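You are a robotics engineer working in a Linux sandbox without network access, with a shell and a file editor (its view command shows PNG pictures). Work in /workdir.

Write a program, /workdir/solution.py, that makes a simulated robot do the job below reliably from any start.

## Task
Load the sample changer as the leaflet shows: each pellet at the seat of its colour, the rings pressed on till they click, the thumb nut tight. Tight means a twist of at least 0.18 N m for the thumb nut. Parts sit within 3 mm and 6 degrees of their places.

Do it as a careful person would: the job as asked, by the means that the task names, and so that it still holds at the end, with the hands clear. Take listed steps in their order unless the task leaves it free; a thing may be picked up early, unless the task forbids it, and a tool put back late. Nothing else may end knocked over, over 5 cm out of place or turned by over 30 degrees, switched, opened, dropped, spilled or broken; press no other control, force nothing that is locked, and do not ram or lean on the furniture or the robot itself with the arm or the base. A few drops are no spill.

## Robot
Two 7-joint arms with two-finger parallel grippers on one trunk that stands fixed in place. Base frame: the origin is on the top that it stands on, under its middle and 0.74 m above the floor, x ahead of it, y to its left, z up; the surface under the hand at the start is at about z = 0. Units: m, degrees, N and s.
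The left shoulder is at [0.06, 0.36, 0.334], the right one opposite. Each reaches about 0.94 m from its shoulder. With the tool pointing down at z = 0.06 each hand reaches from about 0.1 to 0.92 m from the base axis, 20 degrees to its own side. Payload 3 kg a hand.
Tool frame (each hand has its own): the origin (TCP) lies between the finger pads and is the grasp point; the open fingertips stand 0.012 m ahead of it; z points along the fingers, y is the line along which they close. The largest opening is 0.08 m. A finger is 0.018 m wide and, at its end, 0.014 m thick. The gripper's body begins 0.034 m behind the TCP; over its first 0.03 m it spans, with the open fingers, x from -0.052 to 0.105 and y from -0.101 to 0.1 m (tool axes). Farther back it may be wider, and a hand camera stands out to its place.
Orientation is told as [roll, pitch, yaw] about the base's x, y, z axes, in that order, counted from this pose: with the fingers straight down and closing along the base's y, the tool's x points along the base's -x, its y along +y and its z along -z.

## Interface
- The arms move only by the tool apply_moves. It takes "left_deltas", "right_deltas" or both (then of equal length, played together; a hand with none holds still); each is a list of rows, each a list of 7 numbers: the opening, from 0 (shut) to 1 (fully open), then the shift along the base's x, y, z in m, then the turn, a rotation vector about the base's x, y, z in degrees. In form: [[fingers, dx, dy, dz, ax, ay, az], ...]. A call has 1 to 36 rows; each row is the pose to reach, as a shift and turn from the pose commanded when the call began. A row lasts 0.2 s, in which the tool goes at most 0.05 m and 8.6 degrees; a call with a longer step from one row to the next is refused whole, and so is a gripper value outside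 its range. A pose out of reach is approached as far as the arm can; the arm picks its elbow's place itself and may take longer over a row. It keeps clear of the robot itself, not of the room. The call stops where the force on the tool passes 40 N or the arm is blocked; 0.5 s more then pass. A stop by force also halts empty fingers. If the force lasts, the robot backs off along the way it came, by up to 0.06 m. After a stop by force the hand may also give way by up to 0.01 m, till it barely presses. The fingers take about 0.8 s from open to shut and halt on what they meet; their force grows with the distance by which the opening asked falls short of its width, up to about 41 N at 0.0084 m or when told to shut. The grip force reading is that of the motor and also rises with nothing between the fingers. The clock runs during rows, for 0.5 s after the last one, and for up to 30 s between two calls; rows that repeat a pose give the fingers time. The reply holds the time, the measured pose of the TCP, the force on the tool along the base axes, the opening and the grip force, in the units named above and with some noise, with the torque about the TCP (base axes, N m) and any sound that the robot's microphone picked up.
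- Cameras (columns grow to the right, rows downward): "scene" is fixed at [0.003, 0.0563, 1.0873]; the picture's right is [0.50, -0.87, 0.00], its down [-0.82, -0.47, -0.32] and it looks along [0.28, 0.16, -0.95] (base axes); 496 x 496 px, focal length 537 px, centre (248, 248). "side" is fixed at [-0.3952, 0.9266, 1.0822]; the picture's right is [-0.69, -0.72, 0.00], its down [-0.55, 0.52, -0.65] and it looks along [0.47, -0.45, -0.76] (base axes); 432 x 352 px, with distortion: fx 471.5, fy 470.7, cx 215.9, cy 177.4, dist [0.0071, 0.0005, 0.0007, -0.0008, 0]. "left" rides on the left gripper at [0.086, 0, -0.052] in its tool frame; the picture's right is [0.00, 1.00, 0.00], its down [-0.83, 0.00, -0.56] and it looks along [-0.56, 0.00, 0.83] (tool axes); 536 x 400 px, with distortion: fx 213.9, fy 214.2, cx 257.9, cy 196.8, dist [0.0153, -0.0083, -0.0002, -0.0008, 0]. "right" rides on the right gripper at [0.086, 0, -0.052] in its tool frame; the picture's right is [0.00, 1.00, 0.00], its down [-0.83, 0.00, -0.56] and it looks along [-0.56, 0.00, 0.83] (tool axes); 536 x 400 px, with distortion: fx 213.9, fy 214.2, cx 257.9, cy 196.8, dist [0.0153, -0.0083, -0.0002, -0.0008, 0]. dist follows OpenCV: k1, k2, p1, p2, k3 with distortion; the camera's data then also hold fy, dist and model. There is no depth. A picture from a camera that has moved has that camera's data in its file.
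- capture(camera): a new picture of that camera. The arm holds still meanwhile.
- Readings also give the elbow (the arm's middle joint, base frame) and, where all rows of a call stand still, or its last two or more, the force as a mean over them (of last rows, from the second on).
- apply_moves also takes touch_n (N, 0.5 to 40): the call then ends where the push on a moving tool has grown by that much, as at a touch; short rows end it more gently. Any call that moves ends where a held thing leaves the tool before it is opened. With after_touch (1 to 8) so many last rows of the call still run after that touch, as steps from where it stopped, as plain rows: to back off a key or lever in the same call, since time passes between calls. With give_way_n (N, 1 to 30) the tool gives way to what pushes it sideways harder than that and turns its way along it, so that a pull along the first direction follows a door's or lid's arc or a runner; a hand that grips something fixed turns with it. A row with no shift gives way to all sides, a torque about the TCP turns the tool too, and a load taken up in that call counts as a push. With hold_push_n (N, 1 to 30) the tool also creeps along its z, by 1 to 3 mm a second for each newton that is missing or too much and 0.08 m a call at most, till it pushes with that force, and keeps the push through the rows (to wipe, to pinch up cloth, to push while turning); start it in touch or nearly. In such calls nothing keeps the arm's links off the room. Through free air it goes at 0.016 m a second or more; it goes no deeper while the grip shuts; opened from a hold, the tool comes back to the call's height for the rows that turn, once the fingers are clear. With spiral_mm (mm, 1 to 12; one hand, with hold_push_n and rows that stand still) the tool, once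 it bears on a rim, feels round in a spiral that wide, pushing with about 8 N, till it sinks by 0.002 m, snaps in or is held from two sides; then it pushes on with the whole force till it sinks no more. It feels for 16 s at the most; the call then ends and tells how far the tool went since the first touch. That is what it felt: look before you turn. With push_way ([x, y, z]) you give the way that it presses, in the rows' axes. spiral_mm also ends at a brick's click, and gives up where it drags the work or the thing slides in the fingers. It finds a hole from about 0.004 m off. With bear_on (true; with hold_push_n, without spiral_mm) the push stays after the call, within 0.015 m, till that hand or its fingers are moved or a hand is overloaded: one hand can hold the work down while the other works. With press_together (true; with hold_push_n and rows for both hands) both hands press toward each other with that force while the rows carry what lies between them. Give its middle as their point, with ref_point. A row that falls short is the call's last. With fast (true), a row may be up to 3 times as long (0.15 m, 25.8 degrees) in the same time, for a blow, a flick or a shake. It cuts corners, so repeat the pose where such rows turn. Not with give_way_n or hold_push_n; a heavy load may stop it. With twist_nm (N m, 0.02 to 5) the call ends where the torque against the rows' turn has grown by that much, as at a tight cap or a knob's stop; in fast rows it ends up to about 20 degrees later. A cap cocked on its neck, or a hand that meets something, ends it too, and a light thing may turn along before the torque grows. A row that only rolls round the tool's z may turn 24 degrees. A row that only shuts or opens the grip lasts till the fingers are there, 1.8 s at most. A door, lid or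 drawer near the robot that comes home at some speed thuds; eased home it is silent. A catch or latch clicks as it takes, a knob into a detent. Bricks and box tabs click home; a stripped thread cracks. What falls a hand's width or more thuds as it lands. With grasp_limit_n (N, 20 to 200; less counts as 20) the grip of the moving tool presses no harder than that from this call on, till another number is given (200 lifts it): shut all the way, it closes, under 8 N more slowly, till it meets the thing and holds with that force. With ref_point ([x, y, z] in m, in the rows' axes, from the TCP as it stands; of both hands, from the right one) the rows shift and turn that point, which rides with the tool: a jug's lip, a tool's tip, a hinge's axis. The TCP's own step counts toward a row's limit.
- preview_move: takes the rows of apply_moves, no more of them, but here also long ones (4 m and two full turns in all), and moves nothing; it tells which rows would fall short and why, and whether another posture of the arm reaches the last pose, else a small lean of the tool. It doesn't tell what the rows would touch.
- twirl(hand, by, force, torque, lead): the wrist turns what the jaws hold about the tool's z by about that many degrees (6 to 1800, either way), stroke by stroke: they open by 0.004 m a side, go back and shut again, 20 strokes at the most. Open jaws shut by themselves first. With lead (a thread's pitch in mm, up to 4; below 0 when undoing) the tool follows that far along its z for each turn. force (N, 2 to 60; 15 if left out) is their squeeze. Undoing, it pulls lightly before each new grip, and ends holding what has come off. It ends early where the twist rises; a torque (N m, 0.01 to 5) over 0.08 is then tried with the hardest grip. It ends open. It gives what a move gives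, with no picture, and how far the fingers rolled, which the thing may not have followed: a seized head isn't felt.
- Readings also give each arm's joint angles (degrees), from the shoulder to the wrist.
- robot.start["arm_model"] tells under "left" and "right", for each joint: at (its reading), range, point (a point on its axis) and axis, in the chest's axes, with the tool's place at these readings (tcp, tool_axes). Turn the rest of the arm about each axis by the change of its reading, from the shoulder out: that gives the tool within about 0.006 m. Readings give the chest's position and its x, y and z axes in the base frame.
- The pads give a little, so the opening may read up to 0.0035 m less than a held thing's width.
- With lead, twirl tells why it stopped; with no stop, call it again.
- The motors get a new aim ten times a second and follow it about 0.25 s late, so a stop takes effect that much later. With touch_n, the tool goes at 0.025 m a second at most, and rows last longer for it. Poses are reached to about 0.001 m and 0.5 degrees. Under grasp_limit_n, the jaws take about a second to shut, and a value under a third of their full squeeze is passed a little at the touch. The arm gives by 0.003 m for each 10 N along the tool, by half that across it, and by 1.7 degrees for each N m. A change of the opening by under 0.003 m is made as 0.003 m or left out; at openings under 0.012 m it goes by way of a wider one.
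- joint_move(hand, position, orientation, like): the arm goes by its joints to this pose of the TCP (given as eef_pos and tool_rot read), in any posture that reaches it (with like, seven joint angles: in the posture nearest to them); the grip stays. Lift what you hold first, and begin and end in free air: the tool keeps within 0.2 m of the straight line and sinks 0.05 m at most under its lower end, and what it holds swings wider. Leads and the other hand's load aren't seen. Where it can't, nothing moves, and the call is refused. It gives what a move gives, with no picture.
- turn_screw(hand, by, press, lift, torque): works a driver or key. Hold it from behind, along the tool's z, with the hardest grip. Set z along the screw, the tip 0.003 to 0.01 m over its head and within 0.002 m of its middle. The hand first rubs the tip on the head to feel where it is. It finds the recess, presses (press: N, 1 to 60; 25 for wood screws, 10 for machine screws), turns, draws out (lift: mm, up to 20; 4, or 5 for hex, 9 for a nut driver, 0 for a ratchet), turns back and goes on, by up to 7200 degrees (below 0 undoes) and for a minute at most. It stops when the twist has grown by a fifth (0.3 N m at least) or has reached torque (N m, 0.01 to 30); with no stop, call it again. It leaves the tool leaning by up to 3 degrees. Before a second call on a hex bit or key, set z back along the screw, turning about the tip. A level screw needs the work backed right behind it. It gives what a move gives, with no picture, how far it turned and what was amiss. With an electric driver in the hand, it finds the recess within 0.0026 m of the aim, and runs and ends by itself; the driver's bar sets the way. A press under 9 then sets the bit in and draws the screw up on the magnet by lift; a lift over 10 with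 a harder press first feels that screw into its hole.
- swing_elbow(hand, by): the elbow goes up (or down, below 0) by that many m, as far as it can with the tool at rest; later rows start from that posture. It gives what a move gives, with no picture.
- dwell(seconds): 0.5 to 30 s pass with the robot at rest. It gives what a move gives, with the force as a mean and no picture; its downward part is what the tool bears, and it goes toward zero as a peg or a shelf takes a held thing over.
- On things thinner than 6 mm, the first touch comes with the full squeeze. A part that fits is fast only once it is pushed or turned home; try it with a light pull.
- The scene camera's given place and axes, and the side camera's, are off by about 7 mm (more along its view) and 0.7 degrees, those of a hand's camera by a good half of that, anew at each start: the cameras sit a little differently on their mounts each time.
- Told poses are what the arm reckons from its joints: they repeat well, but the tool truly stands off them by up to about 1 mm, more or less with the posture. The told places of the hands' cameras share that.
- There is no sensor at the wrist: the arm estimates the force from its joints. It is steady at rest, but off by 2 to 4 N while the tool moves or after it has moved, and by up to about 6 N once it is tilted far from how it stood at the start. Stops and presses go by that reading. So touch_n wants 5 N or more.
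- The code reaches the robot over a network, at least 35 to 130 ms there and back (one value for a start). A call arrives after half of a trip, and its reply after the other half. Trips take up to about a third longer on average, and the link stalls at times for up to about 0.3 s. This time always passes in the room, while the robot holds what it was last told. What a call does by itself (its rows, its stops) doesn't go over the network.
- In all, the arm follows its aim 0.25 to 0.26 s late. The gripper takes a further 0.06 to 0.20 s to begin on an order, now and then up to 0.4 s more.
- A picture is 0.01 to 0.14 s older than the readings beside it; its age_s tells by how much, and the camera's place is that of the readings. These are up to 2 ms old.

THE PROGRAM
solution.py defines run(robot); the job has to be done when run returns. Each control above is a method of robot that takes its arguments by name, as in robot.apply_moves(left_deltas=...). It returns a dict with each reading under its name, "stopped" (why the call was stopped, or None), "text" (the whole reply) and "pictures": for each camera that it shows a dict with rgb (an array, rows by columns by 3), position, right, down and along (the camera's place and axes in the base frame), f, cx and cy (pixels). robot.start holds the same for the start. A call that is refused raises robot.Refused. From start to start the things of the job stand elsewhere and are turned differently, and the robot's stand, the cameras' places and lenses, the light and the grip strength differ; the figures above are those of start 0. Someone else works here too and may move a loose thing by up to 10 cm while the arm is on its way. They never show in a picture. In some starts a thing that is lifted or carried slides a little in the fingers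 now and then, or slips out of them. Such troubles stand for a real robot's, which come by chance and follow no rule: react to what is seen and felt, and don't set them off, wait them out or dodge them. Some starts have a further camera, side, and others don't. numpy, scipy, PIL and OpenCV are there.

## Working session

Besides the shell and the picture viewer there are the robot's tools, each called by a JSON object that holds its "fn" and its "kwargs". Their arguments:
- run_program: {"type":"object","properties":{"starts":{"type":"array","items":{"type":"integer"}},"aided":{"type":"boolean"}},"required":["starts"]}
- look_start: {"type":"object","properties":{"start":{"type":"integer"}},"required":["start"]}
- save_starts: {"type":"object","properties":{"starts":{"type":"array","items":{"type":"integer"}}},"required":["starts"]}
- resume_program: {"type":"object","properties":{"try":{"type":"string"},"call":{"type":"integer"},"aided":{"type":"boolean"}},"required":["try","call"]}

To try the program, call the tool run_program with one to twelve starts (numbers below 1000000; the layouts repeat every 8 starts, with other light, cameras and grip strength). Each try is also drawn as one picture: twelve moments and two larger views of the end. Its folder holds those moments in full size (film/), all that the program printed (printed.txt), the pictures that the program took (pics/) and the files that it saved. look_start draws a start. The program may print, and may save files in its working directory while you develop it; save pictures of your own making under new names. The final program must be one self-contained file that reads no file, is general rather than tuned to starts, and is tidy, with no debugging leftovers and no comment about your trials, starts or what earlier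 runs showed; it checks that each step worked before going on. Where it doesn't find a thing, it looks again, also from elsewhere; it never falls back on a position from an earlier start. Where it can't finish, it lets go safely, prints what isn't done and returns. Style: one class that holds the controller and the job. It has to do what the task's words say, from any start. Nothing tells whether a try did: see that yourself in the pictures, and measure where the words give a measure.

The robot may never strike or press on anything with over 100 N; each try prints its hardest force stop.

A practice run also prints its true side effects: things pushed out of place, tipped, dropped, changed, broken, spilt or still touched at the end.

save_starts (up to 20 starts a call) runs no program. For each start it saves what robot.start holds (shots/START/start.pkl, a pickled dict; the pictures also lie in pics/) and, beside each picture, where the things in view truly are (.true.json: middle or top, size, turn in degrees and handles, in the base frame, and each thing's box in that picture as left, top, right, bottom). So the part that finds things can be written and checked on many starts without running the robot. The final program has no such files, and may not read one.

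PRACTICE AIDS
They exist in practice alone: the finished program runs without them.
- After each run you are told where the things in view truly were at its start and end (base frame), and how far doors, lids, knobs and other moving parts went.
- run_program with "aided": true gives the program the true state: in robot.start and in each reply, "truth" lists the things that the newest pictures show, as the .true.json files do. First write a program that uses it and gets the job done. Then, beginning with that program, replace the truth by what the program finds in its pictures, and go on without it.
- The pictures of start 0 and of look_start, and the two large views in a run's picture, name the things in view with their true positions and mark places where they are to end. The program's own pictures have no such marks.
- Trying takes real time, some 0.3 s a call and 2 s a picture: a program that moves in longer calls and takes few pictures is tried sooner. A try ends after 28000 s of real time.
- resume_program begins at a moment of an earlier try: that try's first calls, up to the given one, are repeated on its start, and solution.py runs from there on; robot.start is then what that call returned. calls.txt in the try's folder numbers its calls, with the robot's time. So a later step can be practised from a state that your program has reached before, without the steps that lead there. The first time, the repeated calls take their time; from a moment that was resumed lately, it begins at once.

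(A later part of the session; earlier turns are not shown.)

View /workdir/runs/041_start1006/film.png

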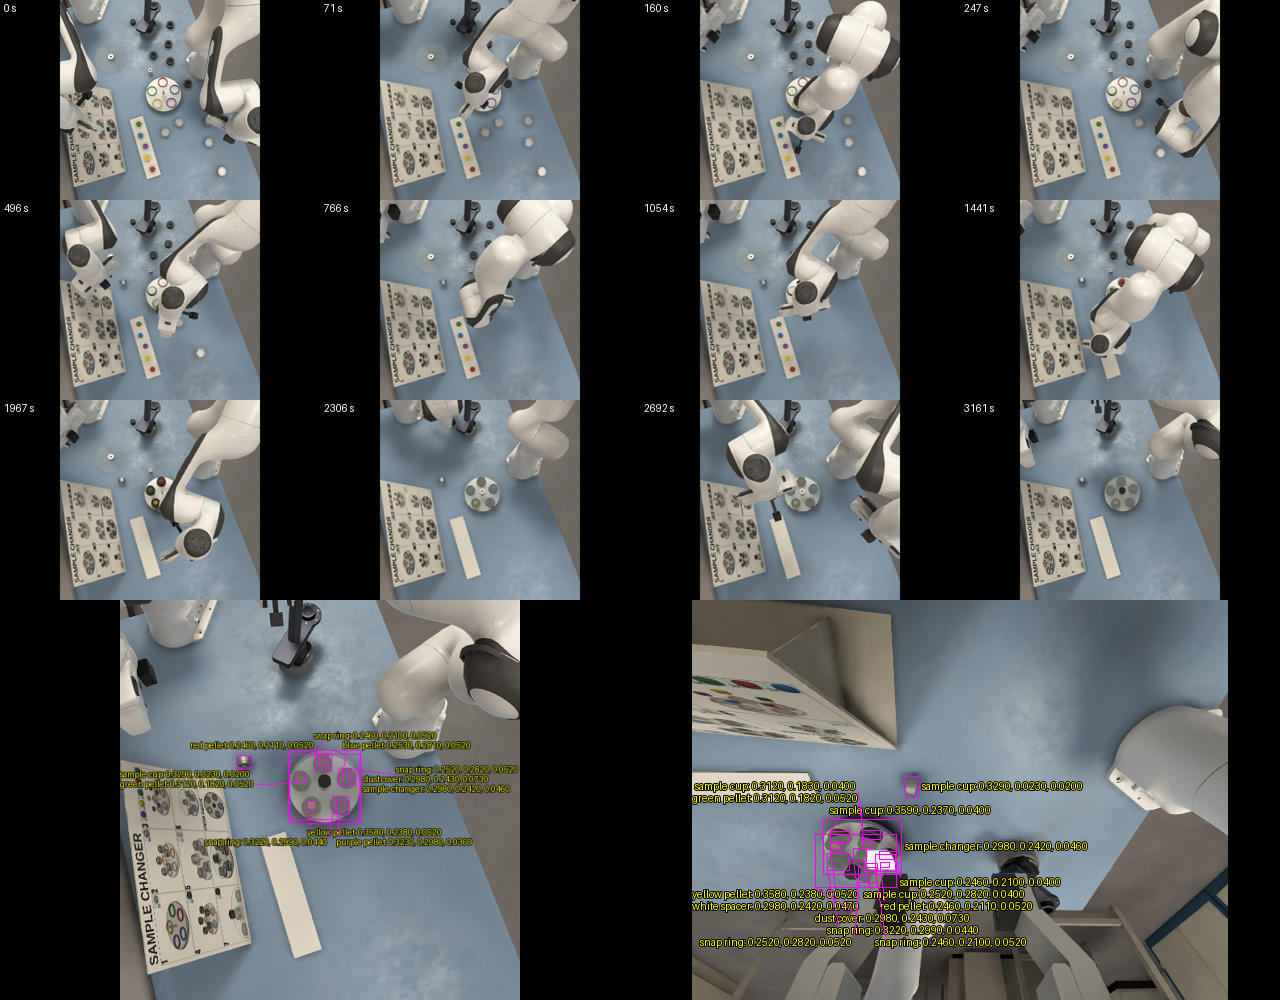

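```bash
cd /workdir && wc -l src/*; cat src/g_job.py
```

```text
    69 src/a_const.py
    44 src/a_head.py
    44 src/a_init.py
    99 src/b_kin.py
   248 src/c_view.py
   392 src/d_find.py
   161 src/d_stray.py
   276 src/e_plan.py
   272 src/f_move.py
   671 src/g_job.py
  2276 total

    # ---------------------------------------------------------------- taking parts

    @staticmethod
    def sites_of(kind):
        return list(SEATS) if kind in ("cup", "pellet", "ring") else [STUD]

    def belongs(self, part, site):
        return part.kind != "pellet" or part.colour == self.changer.colours[site]

    def colour_at(self, kind, site):
        return self.changer.colours[site] if kind == "pellet" else None

    @staticmethod
    def span(kind):
        """The greatest radius of a part."""
        return COVER_RADIUS if kind == "cover" else SHAPES[kind].radius

    def place_of(self, kind, site):
        """Where the middle of a part's foot is to be."""
        pose = self.changer.pose
        return np.r_[(pose if site == STUD else self.seat_centres(pose)[site])[:2], SHAPES[kind].rest]

    def grips_for(self, kind):
        """The grips that a part can be taken with: the upright one first, last those with the pads' edges."""
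        shape = SHAPES[kind]
        grips = [(0, 0, shape.grasp)]
        grips += [(degrees, 0, shape.grasp + 0.002) for degrees in (-15, 15, -30, 30, -45)]
        grips += [(30, 0.005, shape.grasp + 0.002), (-45, -0.005, shape.grasp + 0.002)]
        grips += [(degrees, 0.0135 * np.sign(degrees), max(shape.wall + 0.002, 0.0165))
                  for degrees in (12, 19, 27, -47, -54)]
        return [np.r_[self.turn("y", np.radians(degrees)) @ [ahead, 0, -height], np.radians(degrees)]
                for degrees, ahead, height in grips]

    def off_centre(self, grip):
        """Whether the pads hold a part only with their edges."""
        return abs((grip[:3] @ self.turn("y", grip[3]))[0]) > 0.009

    def fit_to_place(self, kind, grip):
        """Whether a grip will do to put a part in its place; the nut takes an upright hand."""
        return not self.off_centre(grip) and (kind != "nut" or abs(grip[3]) < 0.05)

    def ways_to_take(self, arm, part, grip):
        opening = 2 * SHAPES[part.kind].radius + 0.014
        return self.approaches(arm, part.foot, grip, opening, PICK_RISE, Bag(kind=part.kind, grip=grip), part, True)

    def ways_to_place(self, arm, held, site, loaded=True):
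        """The approaches to a site; for the nut, those are cheap that leave the hand room to turn."""
        shape = SHAPES[held.kind]
        rise = max(shape.entry + 0.03 - shape.rest, 0.045)
        ways = self.approaches(arm, self.place_of(held.kind, site), held.grip, 2 * shape.radius + 0.008, rise, held,
                               "nut")
        if held.kind == "nut":
            rolls = (cdist(ways.top[:, :6], ways.top[:, :6]) < 1e-6).sum(1) / len(self.rolled(arm, arm.q[None]))
            ways.cost += 12 * (1 - rolls) + 4 * loaded * (1 - self.winding(arm, ways.top) / 3.2).clip(0)
        return ways

    def ways_on_to(self, arm, part, grip, site):
        """The ways to take a part, with the cost of going on from each to its site."""
        ways = self.ways_to_take(arm, part, grip)
        later = self.ways_to_place(arm, Bag(kind=part.kind, grip=grip), site)
        ways.cost += (self.distances(ways.top, later.top) + later.cost).min(1, initial=12)
        return ways

    def placing_costs(self, kind, site, grips):
        """Per arm and grip, what it costs to put a part at a site."""
        return np.array([[self.ways_to_place(arm, Bag(kind=kind, grip=grip), site).cost.min(initial=np.inf)
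                          if self.fit_to_place(kind, grip) else np.inf for grip in grips]
                         for arm in self.arms.values()])

    def wanted_parts(self, kind, sites):
        """The known parts for these sites; searches the table while there is none."""
        for count in range(12):
            parts = [part for part in self.parts if part.kind == kind and any(self.belongs(part, s) for s in sites)]
            if parts:
                return parts
            if count == 6:
                self.unseen[:] = 1
            self.take_stock(self.look_elsewhere())
        self.miss(kind, self.colour_at(kind, sites[0]), self.place_of(kind, STUD))
        self.unseen[:] = 1
        raise RuntimeError(f"no {kind} is to be seen standing on the table")

    def choose(self, kind, sites):
        """The arm, the part, the grip and the site that suit best for the next move.

        A part that one grip can't both take and place is set down on the way for another.
        """
        def costs_of(grips):
            take = np.array([[[self.ways_to_take(arm, part, grip).cost.min(initial=60) + 0.8 * (arm.pos[2] > 0.24)
                               + 30 * max(0.1 - part.score, 0) for grip in grips] for arm in arms] for part in parts])
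            place = np.array([self.placing_costs(kind, site, grips) for site in sites])
            place = np.minimum(place, 7 + place.min((1, 2), keepdims=True)).clip(0, 60)
            return take[:, None] + place + [(index > 0) + index / 3 for index in range(len(grips))]

        parts, arms, grips = self.wanted_parts(kind, sites), list(self.arms.values()), self.grips_for(kind)
        barred = 200 * ~np.array([[self.belongs(part, site) for site in sites] for part in parts])
        for some in (grips[:1], grips):
            table = costs_of(some)
            least = table.min((2, 3)) + barred
            i, j = min(zip(*linear_sum_assignment(least)), key=lambda pair: least[pair])
            if least[i, j] < 5.5:
                break
        costs = table[i, j]
        if costs.min() > 9 and self.make_room(parts[i]):
            return self.choose(kind, sites)
        if costs.min() >= 60:
            self.lose_track(parts[i])
            raise RuntimeError(f"no hand can get at the {kind}")
        arm, grip = np.unravel_index(costs.argmin(), costs.shape)
        return arms[arm], parts[i], grips[grip], sites[j]

    def tool_for(self, arm, grip, foot):
        """The pose of the tool, facing as it does now, in which a gripped part stands upright at a place."""
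        rot = self.attitude(np.arctan2(-arm.rot[0, 1], arm.rot[1, 1]), -grip[3])
        return foot - rot @ TOOL_DOWN @ grip[:3], rot

    def lose_track(self, part):
        """Forgets a part; the second time at one place, it counts as lying there in some other way."""
        self.parts = [known for known in self.parts if known is not part]
        self.suspect(part.foot)
        if any(old.kind == part.kind and np.linalg.norm(old.foot - part.foot) < 0.04 for old in self.forgotten):
            self.miss(part.kind, part.colour, part.foot)
        self.forgotten.append(part)

    def take(self, arm, part, grip, site):
        """Picks a part up; raises if it isn't where it was seen, or isn't caught."""
        kind, shape = part.kind, SHAPES[part.kind]
        opening = 2 * shape.radius + 0.014
        for _ in range(3):
            planned = part.foot.copy()
            self.set_fingers(arm, opening)
            self.go(arm, self.ways_on_to(arm, part, grip, site))
            above = self.look(arm.name)
            self.take_stock(above)
            if part.kind != kind or not self.belongs(part, site):
                raise RuntimeError(f"what was taken for a {kind} is another part")
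            found = self.match_part(above, kind, part.foot, 9)
            if not found or found.score < 0:
                self.lose_track(part)
                raise RuntimeError(f"the {kind} isn't where it was seen")
            part.foot, _ = self.locate(above, kind, found.foot, 0.0056)
            if np.linalg.norm(part.foot - planned) < 0.008:
                break
        pos, rot = self.tool_for(arm, grip, part.foot)
        top, start = pos - PICK_RISE * rot[:, 2], arm.q
        if not self.come_down(arm, pos, rot):
            self.shun(arm, start)
            self.reach(arm, top)
            raise RuntimeError(f"the fingers didn't get round the {kind}")
        foot, support = self.locate(self.close_up(self.look(arm.name)), kind, part.foot, 0.0048)
        if support > 0.4 and self.off_centre(grip):
            pos = self.tool_for(arm, grip, np.r_[foot[:2], part.foot[2]])[0]
            self.move(arm, pos + 0.15 * (foot - pos) * [1, 1, 0], step=0.0015, touch_n=TOUCH_FORCE)
        if support > 0.25:
            self.set_fingers(arm, 0)
        if abs(arm.width - 2 * shape.radius + 0.001) > 0.004:
            self.shun(arm, start)
            self.set_fingers(arm, opening)
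            self.reach(arm, top)
            raise RuntimeError(f"the {kind} wasn't caught")
        offset = ((foot if support > 0.4 else part.foot) - arm.pos) @ arm.rot @ TOOL_DOWN
        self.parts = [known for known in self.parts if known is not part]
        arm.held = Bag(kind=kind, colour=part.colour, grip=np.r_[offset * [1, 0, 1], grip[3]], width=2 * shape.radius,
                       site=site, tries=0, stray=None)
        self.reach(arm, top, within=0.005, step=0.015)

    # ---------------------------------------------------------------- putting parts in place

    def sight_grip(self, arm, view):
        grip, support = self.measure_grip(view, arm.held)
        if support > 0.35:
            arm.held.grip = grip
        return support > 0.35

    def let_go(self, arm, rise):
        """Opens the fingers a little and draws them straight up."""
        held, arm.held = arm.held, None
        self.set_fingers(arm, held.width + 0.008)
        self.reach(arm, arm.pos + rise * UP, within=0.004, step=0.015)

    def footing(self, held):
        """The grip by which a held part is set on the table: as upright as the hand can, with the fingers clear."""
        lean = np.clip(held.grip[3], *LEANS) if held.stray else held.grip[3]
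        up = self.turn("y", lean) @ UP
        middle = self.held_points(held.grip, SHAPES[held.kind].height / 2 * UP[None])[0]
        tilt = np.pi / 2 if held.stray and held.stray.by_faces else abs(held.grip[3] - lean)
        height = max(self.middle_height(held.kind, tilt), LOWEST_TCP - 0.002 + middle @ up)
        return np.r_[middle - height * up, lean]

    def set_aside(self, arm):
        """Stands the held part on a free spot, where it can be taken with the grip that suits its site best."""
        held = arm.held
        grips = self.grips_for(held.kind)
        costs = self.placing_costs(held.kind, held.site, grips) + np.arange(len(grips))
        taker, grip = np.unravel_index(costs.argmin(), costs.shape)
        taker, grip = self.arms[HANDS[taker]], grips[grip]
        size = self.span(held.kind)
        home = np.r_[self.changer.pose[:2] - self.slid[:2], PLATE_RADIUS, 0]
        columns, spots = np.vstack([self.columns(), home]), self.cells * [1, 1, 0]
        room = np.minimum((cdist(spots[:, :2], columns[:, :2]) - columns[:, 2]).min(1) - 0.02,
                          cdist(spots, spots[~self.bare]).min(1, initial=1)) - size
        spots = spots[(room > 0.025) & self.on_table(spots, size + 0.06)]
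        handy = sum(abs(np.linalg.norm((spots - each.shoulder)[:, :2], axis=1) - 0.42) for each in (arm, taker))
        for spot in spots[np.argsort(handy + 0.4 * np.linalg.norm(spots - arm.pos, axis=1))][:120:3]:
            part = Bag(kind=held.kind, colour=held.colour, foot=spot, score=0.2, missed=0, error=0.003)
            ways = self.approaches(arm, spot, self.footing(held), held.width + 0.008, PICK_RISE, held)
            if ways.cost.min(initial=9) < 4 and self.ways_to_take(taker, part, grip).cost.min(initial=9) < 3.5:
                break
        else:
            raise RuntimeError(f"there is no free spot for the {held.kind}")
        self.go(arm, ways)
        view = self.look(arm.name)
        if not held.stray:
            self.sight_grip(arm, view)
        self.take_stock(view)
        if any(np.linalg.norm((known.foot - spot)[:2]) < size + 0.04 for known in self.parts):
            raise RuntimeError("the free spot is taken")
        pos, rot = self.tool_for(arm, self.footing(held), spot)
        self.reach(arm, pos + 0.012 * UP, rot, touch_n=TOUCH_FORCE)
        self.move(arm, pos - 0.005 * UP, step=0.0015, touch_n=TOUCH_FORCE)
        self.let_go(arm, PICK_RISE)
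        if held.stray:
            self.miss(held.kind, held.colour, spot)
        else:
            self.parts.append(part)

    def line_up(self, arm, site):
        """Brings the held part over its site and measures both; tells whether this arm can put it there."""
        held = arm.held
        for _ in range(4):
            ways = self.ways_to_place(arm, held, site)
            if not len(ways.cost) or not self.fit_to_place(held.kind, held.grip):
                return False
            planned, lean = self.place_of(held.kind, site), held.grip[3]
            self.go(arm, ways)
            view = self.look(arm.name)
            if not self.sight_grip(arm, view):
                self.shun(arm, arm.q)
                return False
            if not self.follow_changer(view):
                self.search_changer(arm)
            elif np.linalg.norm(self.place_of(held.kind, site) - planned) < 0.005 and abs(held.grip[3] - lean) < 0.06:
                return True
        raise RuntimeError("the changer isn't where it was seen")

    def lower(self, arm, pos, depth):
        """Lowers the held part till the tool is within depth of a place; feels for the way in if it stops short."""
        for _ in range(3):
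            if arm.pos[2] > pos[2] + 0.018:
                if not self.move(arm, arm.pos - 0.011 * UP, step=0.0012, touch_n=TOUCH_FORCE)["stopped"]:
                    self.move(arm, np.r_[arm.pos[:2], pos[2] + 0.004], step=0.004, touch_n=TOUCH_FORCE)
            if arm.pos[2] < pos[2] + 0.018:
                self.move(arm, np.r_[arm.pos[:2], pos[2] - 0.004], step=0.0012, touch_n=TOUCH_FORCE)
            if arm.pos[2] < pos[2] + depth:
                return True
            self.move(arm, hold_push_n=10, spiral_mm=3, push_way=[0, 0, -1])
            if arm.pos[2] < pos[2] + depth:
                return True
        return False

    def come_down(self, arm, pos, rot):
        """Brings the tool down to a place by touch, and makes up on the last stretch for its drift to the side."""
        short = pos + (0.012 * UP if arm.held else -0.028 * rot[:, 2])
        if not self.reach(arm, short, rot, within=0.003, touch_n=TOUCH_FORCE):
            return False
        stopped = self.move(arm, pos + 0.3 * (arm.pos - short), step=0.003, touch_n=TOUCH_FORCE)["stopped"]
        return np.linalg.norm(arm.pos - pos) < (0.002 if stopped else 0.003)

    def place(self, arm):
        """Puts the held part in its place, or aside for another grip."""
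        held, shape = arm.held, SHAPES[arm.held.kind]
        held.tries += 1
        if held.stray or held.tries > 3 or not self.line_up(arm, held.site):
            return self.set_aside(arm)
        pos, rot = self.tool_for(arm, held.grip, self.place_of(held.kind, held.site))
< truncated lines 288-396 >
...       foot = self.shows(views[-1], kind, site)
            if foot is not None:
                return foot
            if len(views) == 3:
                break
            views.append(self.look_at(self.changer.pose, views))
        self.sites[site].remove(kind)
        self.miss(kind, self.colour_at(kind, site), self.place_of(kind, site), site)
        raise RuntimeError(f"the {kind} doesn't show in its place")

    # ---------------------------------------------------------------- getting a lost part back

    def track_down(self, lost):
        """How a lost part lies, or None, and the views that show it: looks where it was lost, then all over."""
        place, views = lost.place, []
        for _ in range(24):
            view = self.look_elsewhere() if place is None else self.look_at(place, views)
            self.follow_changer(view)
            self.unseen *= 1 - self.chances(view)
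            views.append(self.unexplained(view))
            views[-1].guesses = self.guess_lies(views[-1], lost)
            stray = self.find_stray(views, lost.kind) if place is None or len(views) > 1 else None
            if stray and (place is None or np.linalg.norm(stray.lie[:2] - place[:2]) > 0.05):
                place, views = stray.lie[:3], views[-1:] * (place is not None)
            elif stray and (len(views) == 3 or stray.score > SHAPES[lost.kind].least + 0.15):
                return stray, views
            elif place is None or len(views) == 3:
                if place is not None and place is not lost.place:
                    lost.duds = np.vstack([lost.duds, place])
                place, views = None, []
        return None, []

    def count_as_placed(self, site):
        """Ends the search for a part that is at a site; if that is where it was put, nothing has fallen."""
        lost = self.missing.pop(0)
        self.sites[site].append(lost.kind)
        self.disturbed &= site != lost.site

    def recover(self):
        """Deals with a lost part as it lies: in a place of its own, upright on the table, or any other way."""
        lost = self.missing[0]
        kind, (stray, views) = lost.kind, self.track_down(lost)
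        if stray is None and lost.site is not None:
            print(f"No picture shows the {kind}, but it was felt to go home and lies nowhere else.")
            return self.count_as_placed(lost.site)
        if stray is None:
            self.missing.pop(0)
            raise RuntimeError(f"the lost {kind} isn't to be seen")
        sites = [site for site in self.open_sites(kind) if self.belongs(lost, site)]
        foot = stray.lie[:3] - SHAPES[kind].height / 2 * stray.axis
        if stray.tilt < 0.25 and foot[2] < CARD_TOP + 0.003:
            self.missing.pop(0)
            return self.parts.append(Bag(kind=kind, colour=lost.colour, foot=foot, score=0.2, missed=0, error=0.001))
        for site in sites if stray.tilt < 0.12 else []:
            miss = foot - self.place_of(kind, site)
            if np.linalg.norm(miss[:2]) < 0.0025 and miss[2] < {"ring": 0.006, "nut": 0.011}.get(kind, 0.002):
                self.count_as_placed(site)
                if site != lost.site:
                    self.inspect(views[-1].whole, kind, site)
                return self.press_ring(site) if kind == "ring" else None
        self.rescue(lost, stray, views, (sites or self.sites_of(kind))[0])

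    def holds_for(self, stray):
        """How a stray part can be held: round its wall, with its top toward an axis, or else by its two faces."""
        shape = SHAPES[stray.kind]
        holds = [Bag(axis=axis, width=2 * shape.radius, by_faces=False,
                     offset=axis * (shape.grasp - shape.height / 2) * (axis[2] > -0.4))
                 for axis in [stray.axis] + [-stray.axis] * (stray.kind in EITHER_WAY_UP)]
        holds.append(Bag(axis=stray.axis, width=shape.height, by_faces=True, offset=0.6 * shape.radius * UP))
        for hold in holds:
            hold.offset[2] = max(hold.offset[2], stray.base + LOWEST_TCP - stray.lie[2])
        return holds

    def ways_to_stray(self, arm, stray, hold):
        """The approaches that suit a hold; those are cheap after which the part can be stood upright."""
        found = []
        for lean in (LEANS[0], -0.7, -0.35, 0.0, 0.27, LEANS[1]):
            ways = self.approaches(arm, stray.lie[:3] + hold.offset, np.r_[0, 0, 0, lean], hold.width + 0.011,
                                   PICK_RISE, slant=True)
            ahead, across, up = (hold.axis @ self.tool_pose(arm, ways.bottom)[1] @ TOOL_DOWN).T
            askew = np.hypot(ahead, up) if hold.by_faces else abs(across)
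            beyond = 2.2 if hold.by_faces else abs(np.arctan2(ahead, up) - np.arctan2(ahead, up).clip(*LEANS))
            ways.cost += 12 * askew + 8 * beyond + 2 * abs(lean)
            found.append([each[askew < 0.3] for each in (ways.top, ways.bottom, ways.cost)])
        top, bottom, cost = map(np.concatenate, zip(*found))
        return Bag(top=top, bottom=bottom, cost=cost)

    def rescue(self, lost, stray, views, site):
        """Picks up a part that lies on the changer or has fallen over."""
        kind = lost.kind
        plans = [(hold, *self.cheapest({name: self.ways_to_stray(arm, stray, hold) for name, arm in self.arms.items()}))
                 for hold in self.holds_for(stray)]
        hold, arm, ways = min(plans, key=lambda plan: plan[2].cost.min(initial=np.inf))
        if not len(ways.cost):
            lost.duds = np.vstack([lost.duds, stray.lie[:3]])
            raise RuntimeError(f"no hand can get at the stray {kind}")
        self.set_fingers(arm, hold.width + 0.011)
        self.go(arm, ways)
        top, start = arm.pos.copy(), arm.q
        lost.place = self.settle_on(views + [self.unexplained(self.look(arm.name))], kind, stray.lie).lie[:3]
        goal = lost.place + hold.offset
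        self.come_down(arm, goal, arm.rot)
        arrived = np.linalg.norm(arm.pos - goal) < (0.7 * SHAPES[kind].radius if hold.by_faces else 0.004)
        if arrived:
            self.set_fingers(arm, 0)
        if abs(arm.width - hold.width + 0.001) > 0.004:
            if arrived and stray.score < SHAPES[kind].least:
                lost.duds = np.vstack([lost.duds, lost.place])
            self.shun(arm, start)
            self.set_fingers(arm, hold.width + 0.011)
            self.reach(arm, top)
            raise RuntimeError(f"the stray {kind} wasn't caught")
        middle, axis = (each @ arm.rot @ TOOL_DOWN for each in (lost.place - arm.pos, hold.axis))
        lean = 0.0 if hold.by_faces else np.arctan2(axis[0], axis[2])
        grip = np.r_[middle * [1, 0, 1] - self.turn("y", lean) @ UP * SHAPES[kind].height / 2, lean]
        self.missing.pop(0)
        arm.held = Bag(kind=kind, colour=lost.colour, grip=grip, width=hold.width, site=site, tries=0, stray=hold)
        self.reach(arm, top, within=0.005, step=0.015)

    def review(self):
        """Makes sure that a part which fell near the changer knocked nothing out of its seat."""
        sites = [site for site in SEATS if self.sites[site] and "cover" not in self.sites[STUD]]
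        view = self.look_at(self.changer.pose) if sites else None
        for site in sites:
            self.inspect(view, self.sites[site][-1], site)
        self.disturbed = False

    # ---------------------------------------------------------------- making room

    def taking_cost(self, part, grips):
        return min(self.ways_to_take(arm, part, grip).cost.min(initial=60)
                   for arm in self.arms.values() for grip in grips)

    def ways_to_slide(self, shift):
        """The arm and its approaches to the stud with which the changer can be slid by a shift, or None."""
        centre = np.r_[self.changer.pose[:2], 0]
        way = centre + np.outer(np.linspace(0.3, 1, 4), shift)
        columns = self.loose_columns()
        local = (way - self.leaflet.foot) @ self.leaflet.axes
        if ((cdist(way[:, :2], columns[:, :2]) < columns[:, 2] + PLATE_RADIUS + 0.006).any()
                or ((local[:, 0] > -0.12) & (abs(local[:, 1]) < LEAFLET_SIZE[0] / 2 + 0.12)).any()
                or self.under_robot(way[-1:], PLATE_RADIUS + 0.01).any()
                or not self.on_table(way[-1], PLATE_RADIUS)):
            return None
        options = {}
        for name, arm in self.arms.items():
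            ways = self.approaches(arm, centre, STUD_GRIP, STUD_OPENING, PICK_RISE)
            if len(ways.top):
                end = self.follow(arm, ways.bottom, shift)
                spare = self.gaps(arm, end, STUD_OPENING, working=True)[0]
                ways.cost += np.where((spare > 0.005) & (self.leeway(arm, end) > 0.06), self.strain(arm, end), 99)
            options[name] = ways
        arm, ways = self.cheapest(options)
        good = ways.cost < 20
        return (arm, Bag(top=ways.top[good], bottom=ways.bottom[good], cost=ways.cost[good])) if good.any() else None

    def make_room(self, part):
        """Slides the changer away from a part that it hems in, if that helps; tells whether it did."""
        home, grips = self.changer.pose, self.grips_for(part.kind)
        away = np.r_[home[:2] - part.foot[:2], 0]
        if np.linalg.norm(away) > 0.24 or self.slid.any():
            return False
        best, least = None, self.taking_cost(part, grips) - 2
        for length in (0.045, 0.075, 0.105):
            for angle in np.radians([0, -25, 25, -50, 50, -75, 75]):
                shift = self.turn("z", angle) @ away * length / np.linalg.norm(away)
                if 30 * length < least and self.ways_to_slide(shift):
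                    self.changer.pose = home + np.r_[shift, 0]
                    cost = self.taking_cost(part, grips) + 30 * length
                    self.changer.pose = home
                    if cost < least - 0.5:
                        best, least = shift, cost
        if best is not None:
            self.hemmed = part
            self.slide_changer(best)
        return best is not None

    def slide_changer(self, shift):
        """Takes the changer by its stud and slides it along the table."""
        plan = self.ways_to_slide(shift)
        if plan is None:
            raise RuntimeError("the changer has no room to slide")
        arm, ways = plan
        self.set_fingers(arm, STUD_OPENING)
        self.go(arm, ways)
        view, planned = self.look(arm.name), self.changer.pose
        self.take_stock(view)
        if not self.follow_changer(view):
            self.search_changer(arm)
        if np.linalg.norm((self.changer.pose - planned)[:2]) > 0.01 or not self.ways_to_slide(shift):
            raise RuntimeError("things aren't where they were seen")
        pos, rot = self.tool_for(arm, STUD_GRIP, np.r_[self.changer.pose[:2], 0])
        if self.come_down(arm, pos, rot):
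            self.set_fingers(arm, 0)
            start = arm.pos.copy()
            if arm.width > 0.004:
                self.move(arm, start + shift, step=0.004, touch_n=SLIDE_FORCE)
            self.set_fingers(arm, STUD_OPENING)
            gone = (arm.pos - start) * [1, 1, 0]
            self.slid, self.changer.pose = self.slid + gone, self.changer.pose + np.r_[gone, 0]
        self.reach(arm, arm.pos + PICK_RISE * UP, within=0.004, step=0.015)
        if not self.follow_changer(self.look(arm.name)):
            self.search_changer(arm)

    def slide_back(self):
        """Returns the changer to where it stood, as far as there is room."""
        for share in (1, 0.8, 0.6):
            if self.ways_to_slide(-share * self.slid):
                self.slide_changer(-share * self.slid)
                if share == 1 and np.linalg.norm(self.slid) > 0.015:
                    raise RuntimeError("the changer isn't back in its place")
                break
        self.slid = np.zeros(3)

    # ---------------------------------------------------------------- the job

    def open_sites(self, kind):
        return [site for site in self.sites_of(kind) if kind not in self.sites[site]]

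    def advance(self):
        """Takes the next move: first what a setback calls for, then the first open step of the leaflet."""
        if self.changer is None:
            return self.survey()
        for arm in self.arms.values():
            if not arm.calibrated:
                return self.calibrate_hand(arm)
            if arm.held:
                return self.place(arm)
        if self.missing:
            return self.recover()
        if self.disturbed:
            return self.review()
        if self.slid.any() and not any(part is self.hemmed for part in self.parts):
            return self.slide_back()
        for kind in SHAPES:
            if self.open_sites(kind):
                return self.take(*self.choose(kind, self.open_sites(kind)))
        return self.tighten()

    def attempt(self, action, *arguments):
        """Runs an action; reports a setback instead of raising it, and tells whether there was none."""
        try:
            action(*arguments)
        except (RuntimeError, ValueError, IndexError, self.robot.Refused) as setback:
            print(f"Setback: {setback}.")
            return False
        return True

    def lay_down(self, arm):
        """Lowers a held part where it is till it touches something, and lets go of it."""
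        top = arm.pos[2]
        self.move(arm, np.r_[arm.pos[:2], LOWEST_TCP - 0.005], step=0.01, touch_n=TOUCH_FORCE)
        self.let_go(arm, top - arm.pos[2])

    def stand_clear(self, arm):
        q = self.free_stations(arm, 0.26)
        if not self.travel(arm, q, self.strain(arm, q)):
            self.move(arm, arm.pos + 0.05 * UP, touch_n=TOUCH_FORCE)

    def withdraw(self):
        """Puts down what a hand still holds and takes the hands well clear of the table."""
        for arm in self.arms.values():
            for action in (self.set_aside, self.set_aside, self.lay_down):
                if arm.held:
                    self.attempt(action, arm)
            if arm.pos[2] < 0.24 and self.changer is not None:
                self.attempt(self.stand_clear, arm)

    def run(self):
        """Works on till the nut is tight, or till too many moves in a row have put no further part in place."""
        most = fruitless = 0
        while not self.tight and fruitless < PATIENCE:
            fruitless += 1 if self.attempt(self.advance) else 3
            if sum(map(len, self.sites)) > most:
                most, fruitless = most + 1, 0
        if self.slid.any() and not any(arm.held for arm in self.arms.values()):
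            self.attempt(self.slide_back)
        self.withdraw()
        if self.tight:
            print("The sample changer is loaded and the thumb nut is tight.")
        else:
            undone = [f"{len(self.open_sites(kind))} x {kind}" for kind in SHAPES if self.open_sites(kind)]
            print(f"Giving up. Not done: {', '.join(undone + ['tightening the nut'])}.")


def run(robot):
    SampleChangerJob(robot).run()
```

```bash
cd /workdir && sed -n 286,400p src/g_job.py
```

```text
            home = self.lower(arm, pos, 0.0045 if held.kind == "ring" else 0.002)
        if not home and self.clicks == clicks:
            self.reach(arm, np.r_[arm.pos[:2], top[2]], step=0.01)
            raise RuntimeError(f"the {held.kind} didn't go home")
        if held.kind == "ring" and self.clicks == clicks:
            self.push(arm)
        self.let_go(arm, top[2] - arm.pos[2])
        self.sites[held.site].append(held.kind)
        self.inspect(self.look(arm.name), held.kind, held.site)
        if held.kind == "ring" and self.clicks == clicks:
            self.press_ring(held.site)

    def push(self, arm):
        """Presses down with the force that a ring needs to click, and eases off again."""
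        self.move(arm, arm.pos - 0.02 * UP, step=0.0015, touch_n=SNAP_FORCE)
        self.move(arm, arm.pos + 0.002 * UP)

    def press_ring(self, site):
        """Presses a ring that lies on its cup home with the fingertips."""
        shape, clicks = SHAPES["ring"], self.clicks
        grip = np.array([0, 0, -shape.height - 0.012, 0])
        for _ in range(3):
            place = self.place_of("ring", site)
            arm, ways = self.cheapest({name: self.approaches(arm, place + 0.008 * UP, grip, 0.022, 0.04)
                                       for name, arm in self.arms.items()})
            self.set_fingers(arm, 0.022)
            self.go(arm, ways)
            top = arm.pos.copy()
            self.follow_changer(self.look(arm.name))
            pos, rot = self.tool_for(arm, grip, self.place_of("ring", site))
            self.come_down(arm, pos + 0.007 * UP, rot)
            self.push(arm)
            self.reach(arm, top, step=0.015)
            if self.clicks > clicks or self.inspect(self.look(arm.name), "ring", site)[2] < place[2] + 0.001:
                return
        self.sites[site].remove("ring")
        raise RuntimeError("a ring doesn't click")

    def start_thread(self, arm, entry):
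        """Sets the nut on the stud and gives it a first turn under a light push; tells whether it took."""
        self.move(arm, np.r_[arm.pos[:2], entry[2] - 0.006], step=0.001, touch_n=6)
        if abs(arm.pos[2] - entry[2] + 0.001) > 0.0025:
            return False
        axis = arm.rot @ TOOL_DOWN @ arm.held.grip[:3] * [1, 1, 0]
        turn = self.turn("z", -min(self.winding(arm, arm.q[None])[0] - 0.15, 3.0))
        self.move(arm, rot=turn @ arm.rot, hold_push_n=5, ref_point=axis.tolist())
        return True

    @staticmethod
    def winding(arm, q):
        """How far the last joint can still turn the tool clockwise, seen from above."""
        return q[:, 6] - arm.low[6] if arm.name == "left" else arm.high[6] - q[:, 6]

    def tighten(self):
        """Runs the nut down till it resists twice in a row while it sits on the cover's hub."""
        shape, grip = SHAPES["nut"], self.grips_for("nut")[0]
        opening, twist, resisted = 2 * shape.radius + 0.012, LEAST_TWIST, 0
        ways = {name: self.ways_to_place(arm, Bag(kind="nut", grip=grip), STUD, loaded=False)
                for name, arm in self.arms.items()}
        arm = min(self.arms.values(), key=lambda arm: ways[arm.name].cost.min(initial=np.inf) + 8 * arm.pos[2])
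        self.set_fingers(arm, opening)
        self.go(arm, ways[arm.name])
        top = arm.pos.copy()
        foot = self.inspect(self.look(arm.name), "nut", STUD)
        pos, rot = self.tool_for(arm, grip, np.r_[self.changer.pose[:2], foot[2]])
        if self.come_down(arm, pos, rot):
            self.set_fingers(arm, 0)
            twist = np.clip(TWIST_PER_SQUEEZE * arm.squeeze, LEAST_TWIST, MOST_TWIST)
            turns = (foot[2] - shape.rest) / THREAD_PITCH
            while turns > -2.5 and resisted < 2:
                by = 30 if resisted else 360 if turns > 1.5 else 120
                reply = self.read(self.robot.twirl(hand=arm.name, by=by, force=15, torque=float(twist),
                                                   lead=THREAD_PITCH * 1000))
                arm.fingers = arm.width / FULL_OPENING
                resisted = resisted + 1 if "twist" in str(reply["stopped"]) else 0
                turns -= max(reply.get("fingers rolled", by), 20) / 360
                pos[2] = shape.rest + shape.grasp + max(turns, 0) * THREAD_PITCH
                if np.linalg.norm(arm.pos - pos) > 0.0015:
                    self.move(arm, pos, self.tool_for(arm, grip, foot)[1], touch_n=TOUCH_FORCE)
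        self.set_fingers(arm, opening)
        self.reach(arm, np.r_[arm.pos[:2], top[2]], step=0.015)
        self.tight = resisted == 2 and self.inspect(self.look(arm.name), "nut", STUD)[2] < shape.rest + 0.002
        if not self.tight:
            raise RuntimeError("the nut isn't tight yet")

    def shows(self, view, kind, site):
        """Where a view shows the foot of a part that is in its place, or None."""
        place = self.place_of(kind, site)
        rises = np.arange(0, 0.0101 if kind == "nut" else 0.0041, 0.002)
        foot, support = max((self.fit_part([view], kind, place + rise * UP, (0.0005, 0.0005, 0.002))
                             for rise in rises), key=lambda fit: fit[1])
        right = kind != "pellet" or self.colour_of(view, kind, foot) == self.changer.colours[site]
        return foot if support > 0.35 and right and np.linalg.norm((foot - place)[:2]) < 0.0025 else None

    def inspect(self, view, kind, site):
        """Where the foot of a part that was put in place shows; raises if further views don't show it either."""
        views = [view]
        while True:
            self.follow_changer(views[-1])
            foot = self.shows(views[-1], kind, site)
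            if foot is not None:
                return foot
            if len(views) == 3:
                break
            views.append(self.look_at(self.changer.pose, views))
        self.sites[site].remove(kind)
        self.miss(kind, self.colour_at(kind, site), self.place_of(kind, site), site)
        raise RuntimeError(f"the {kind} doesn't show in its place")

    # ---------------------------------------------------------------- getting a lost part back

    def track_down(self, lost):
        """How a lost part lies, or None, and the views that show it: looks where it was lost, then all over."""
        place, views = lost.place, []
        for _ in range(24):
```

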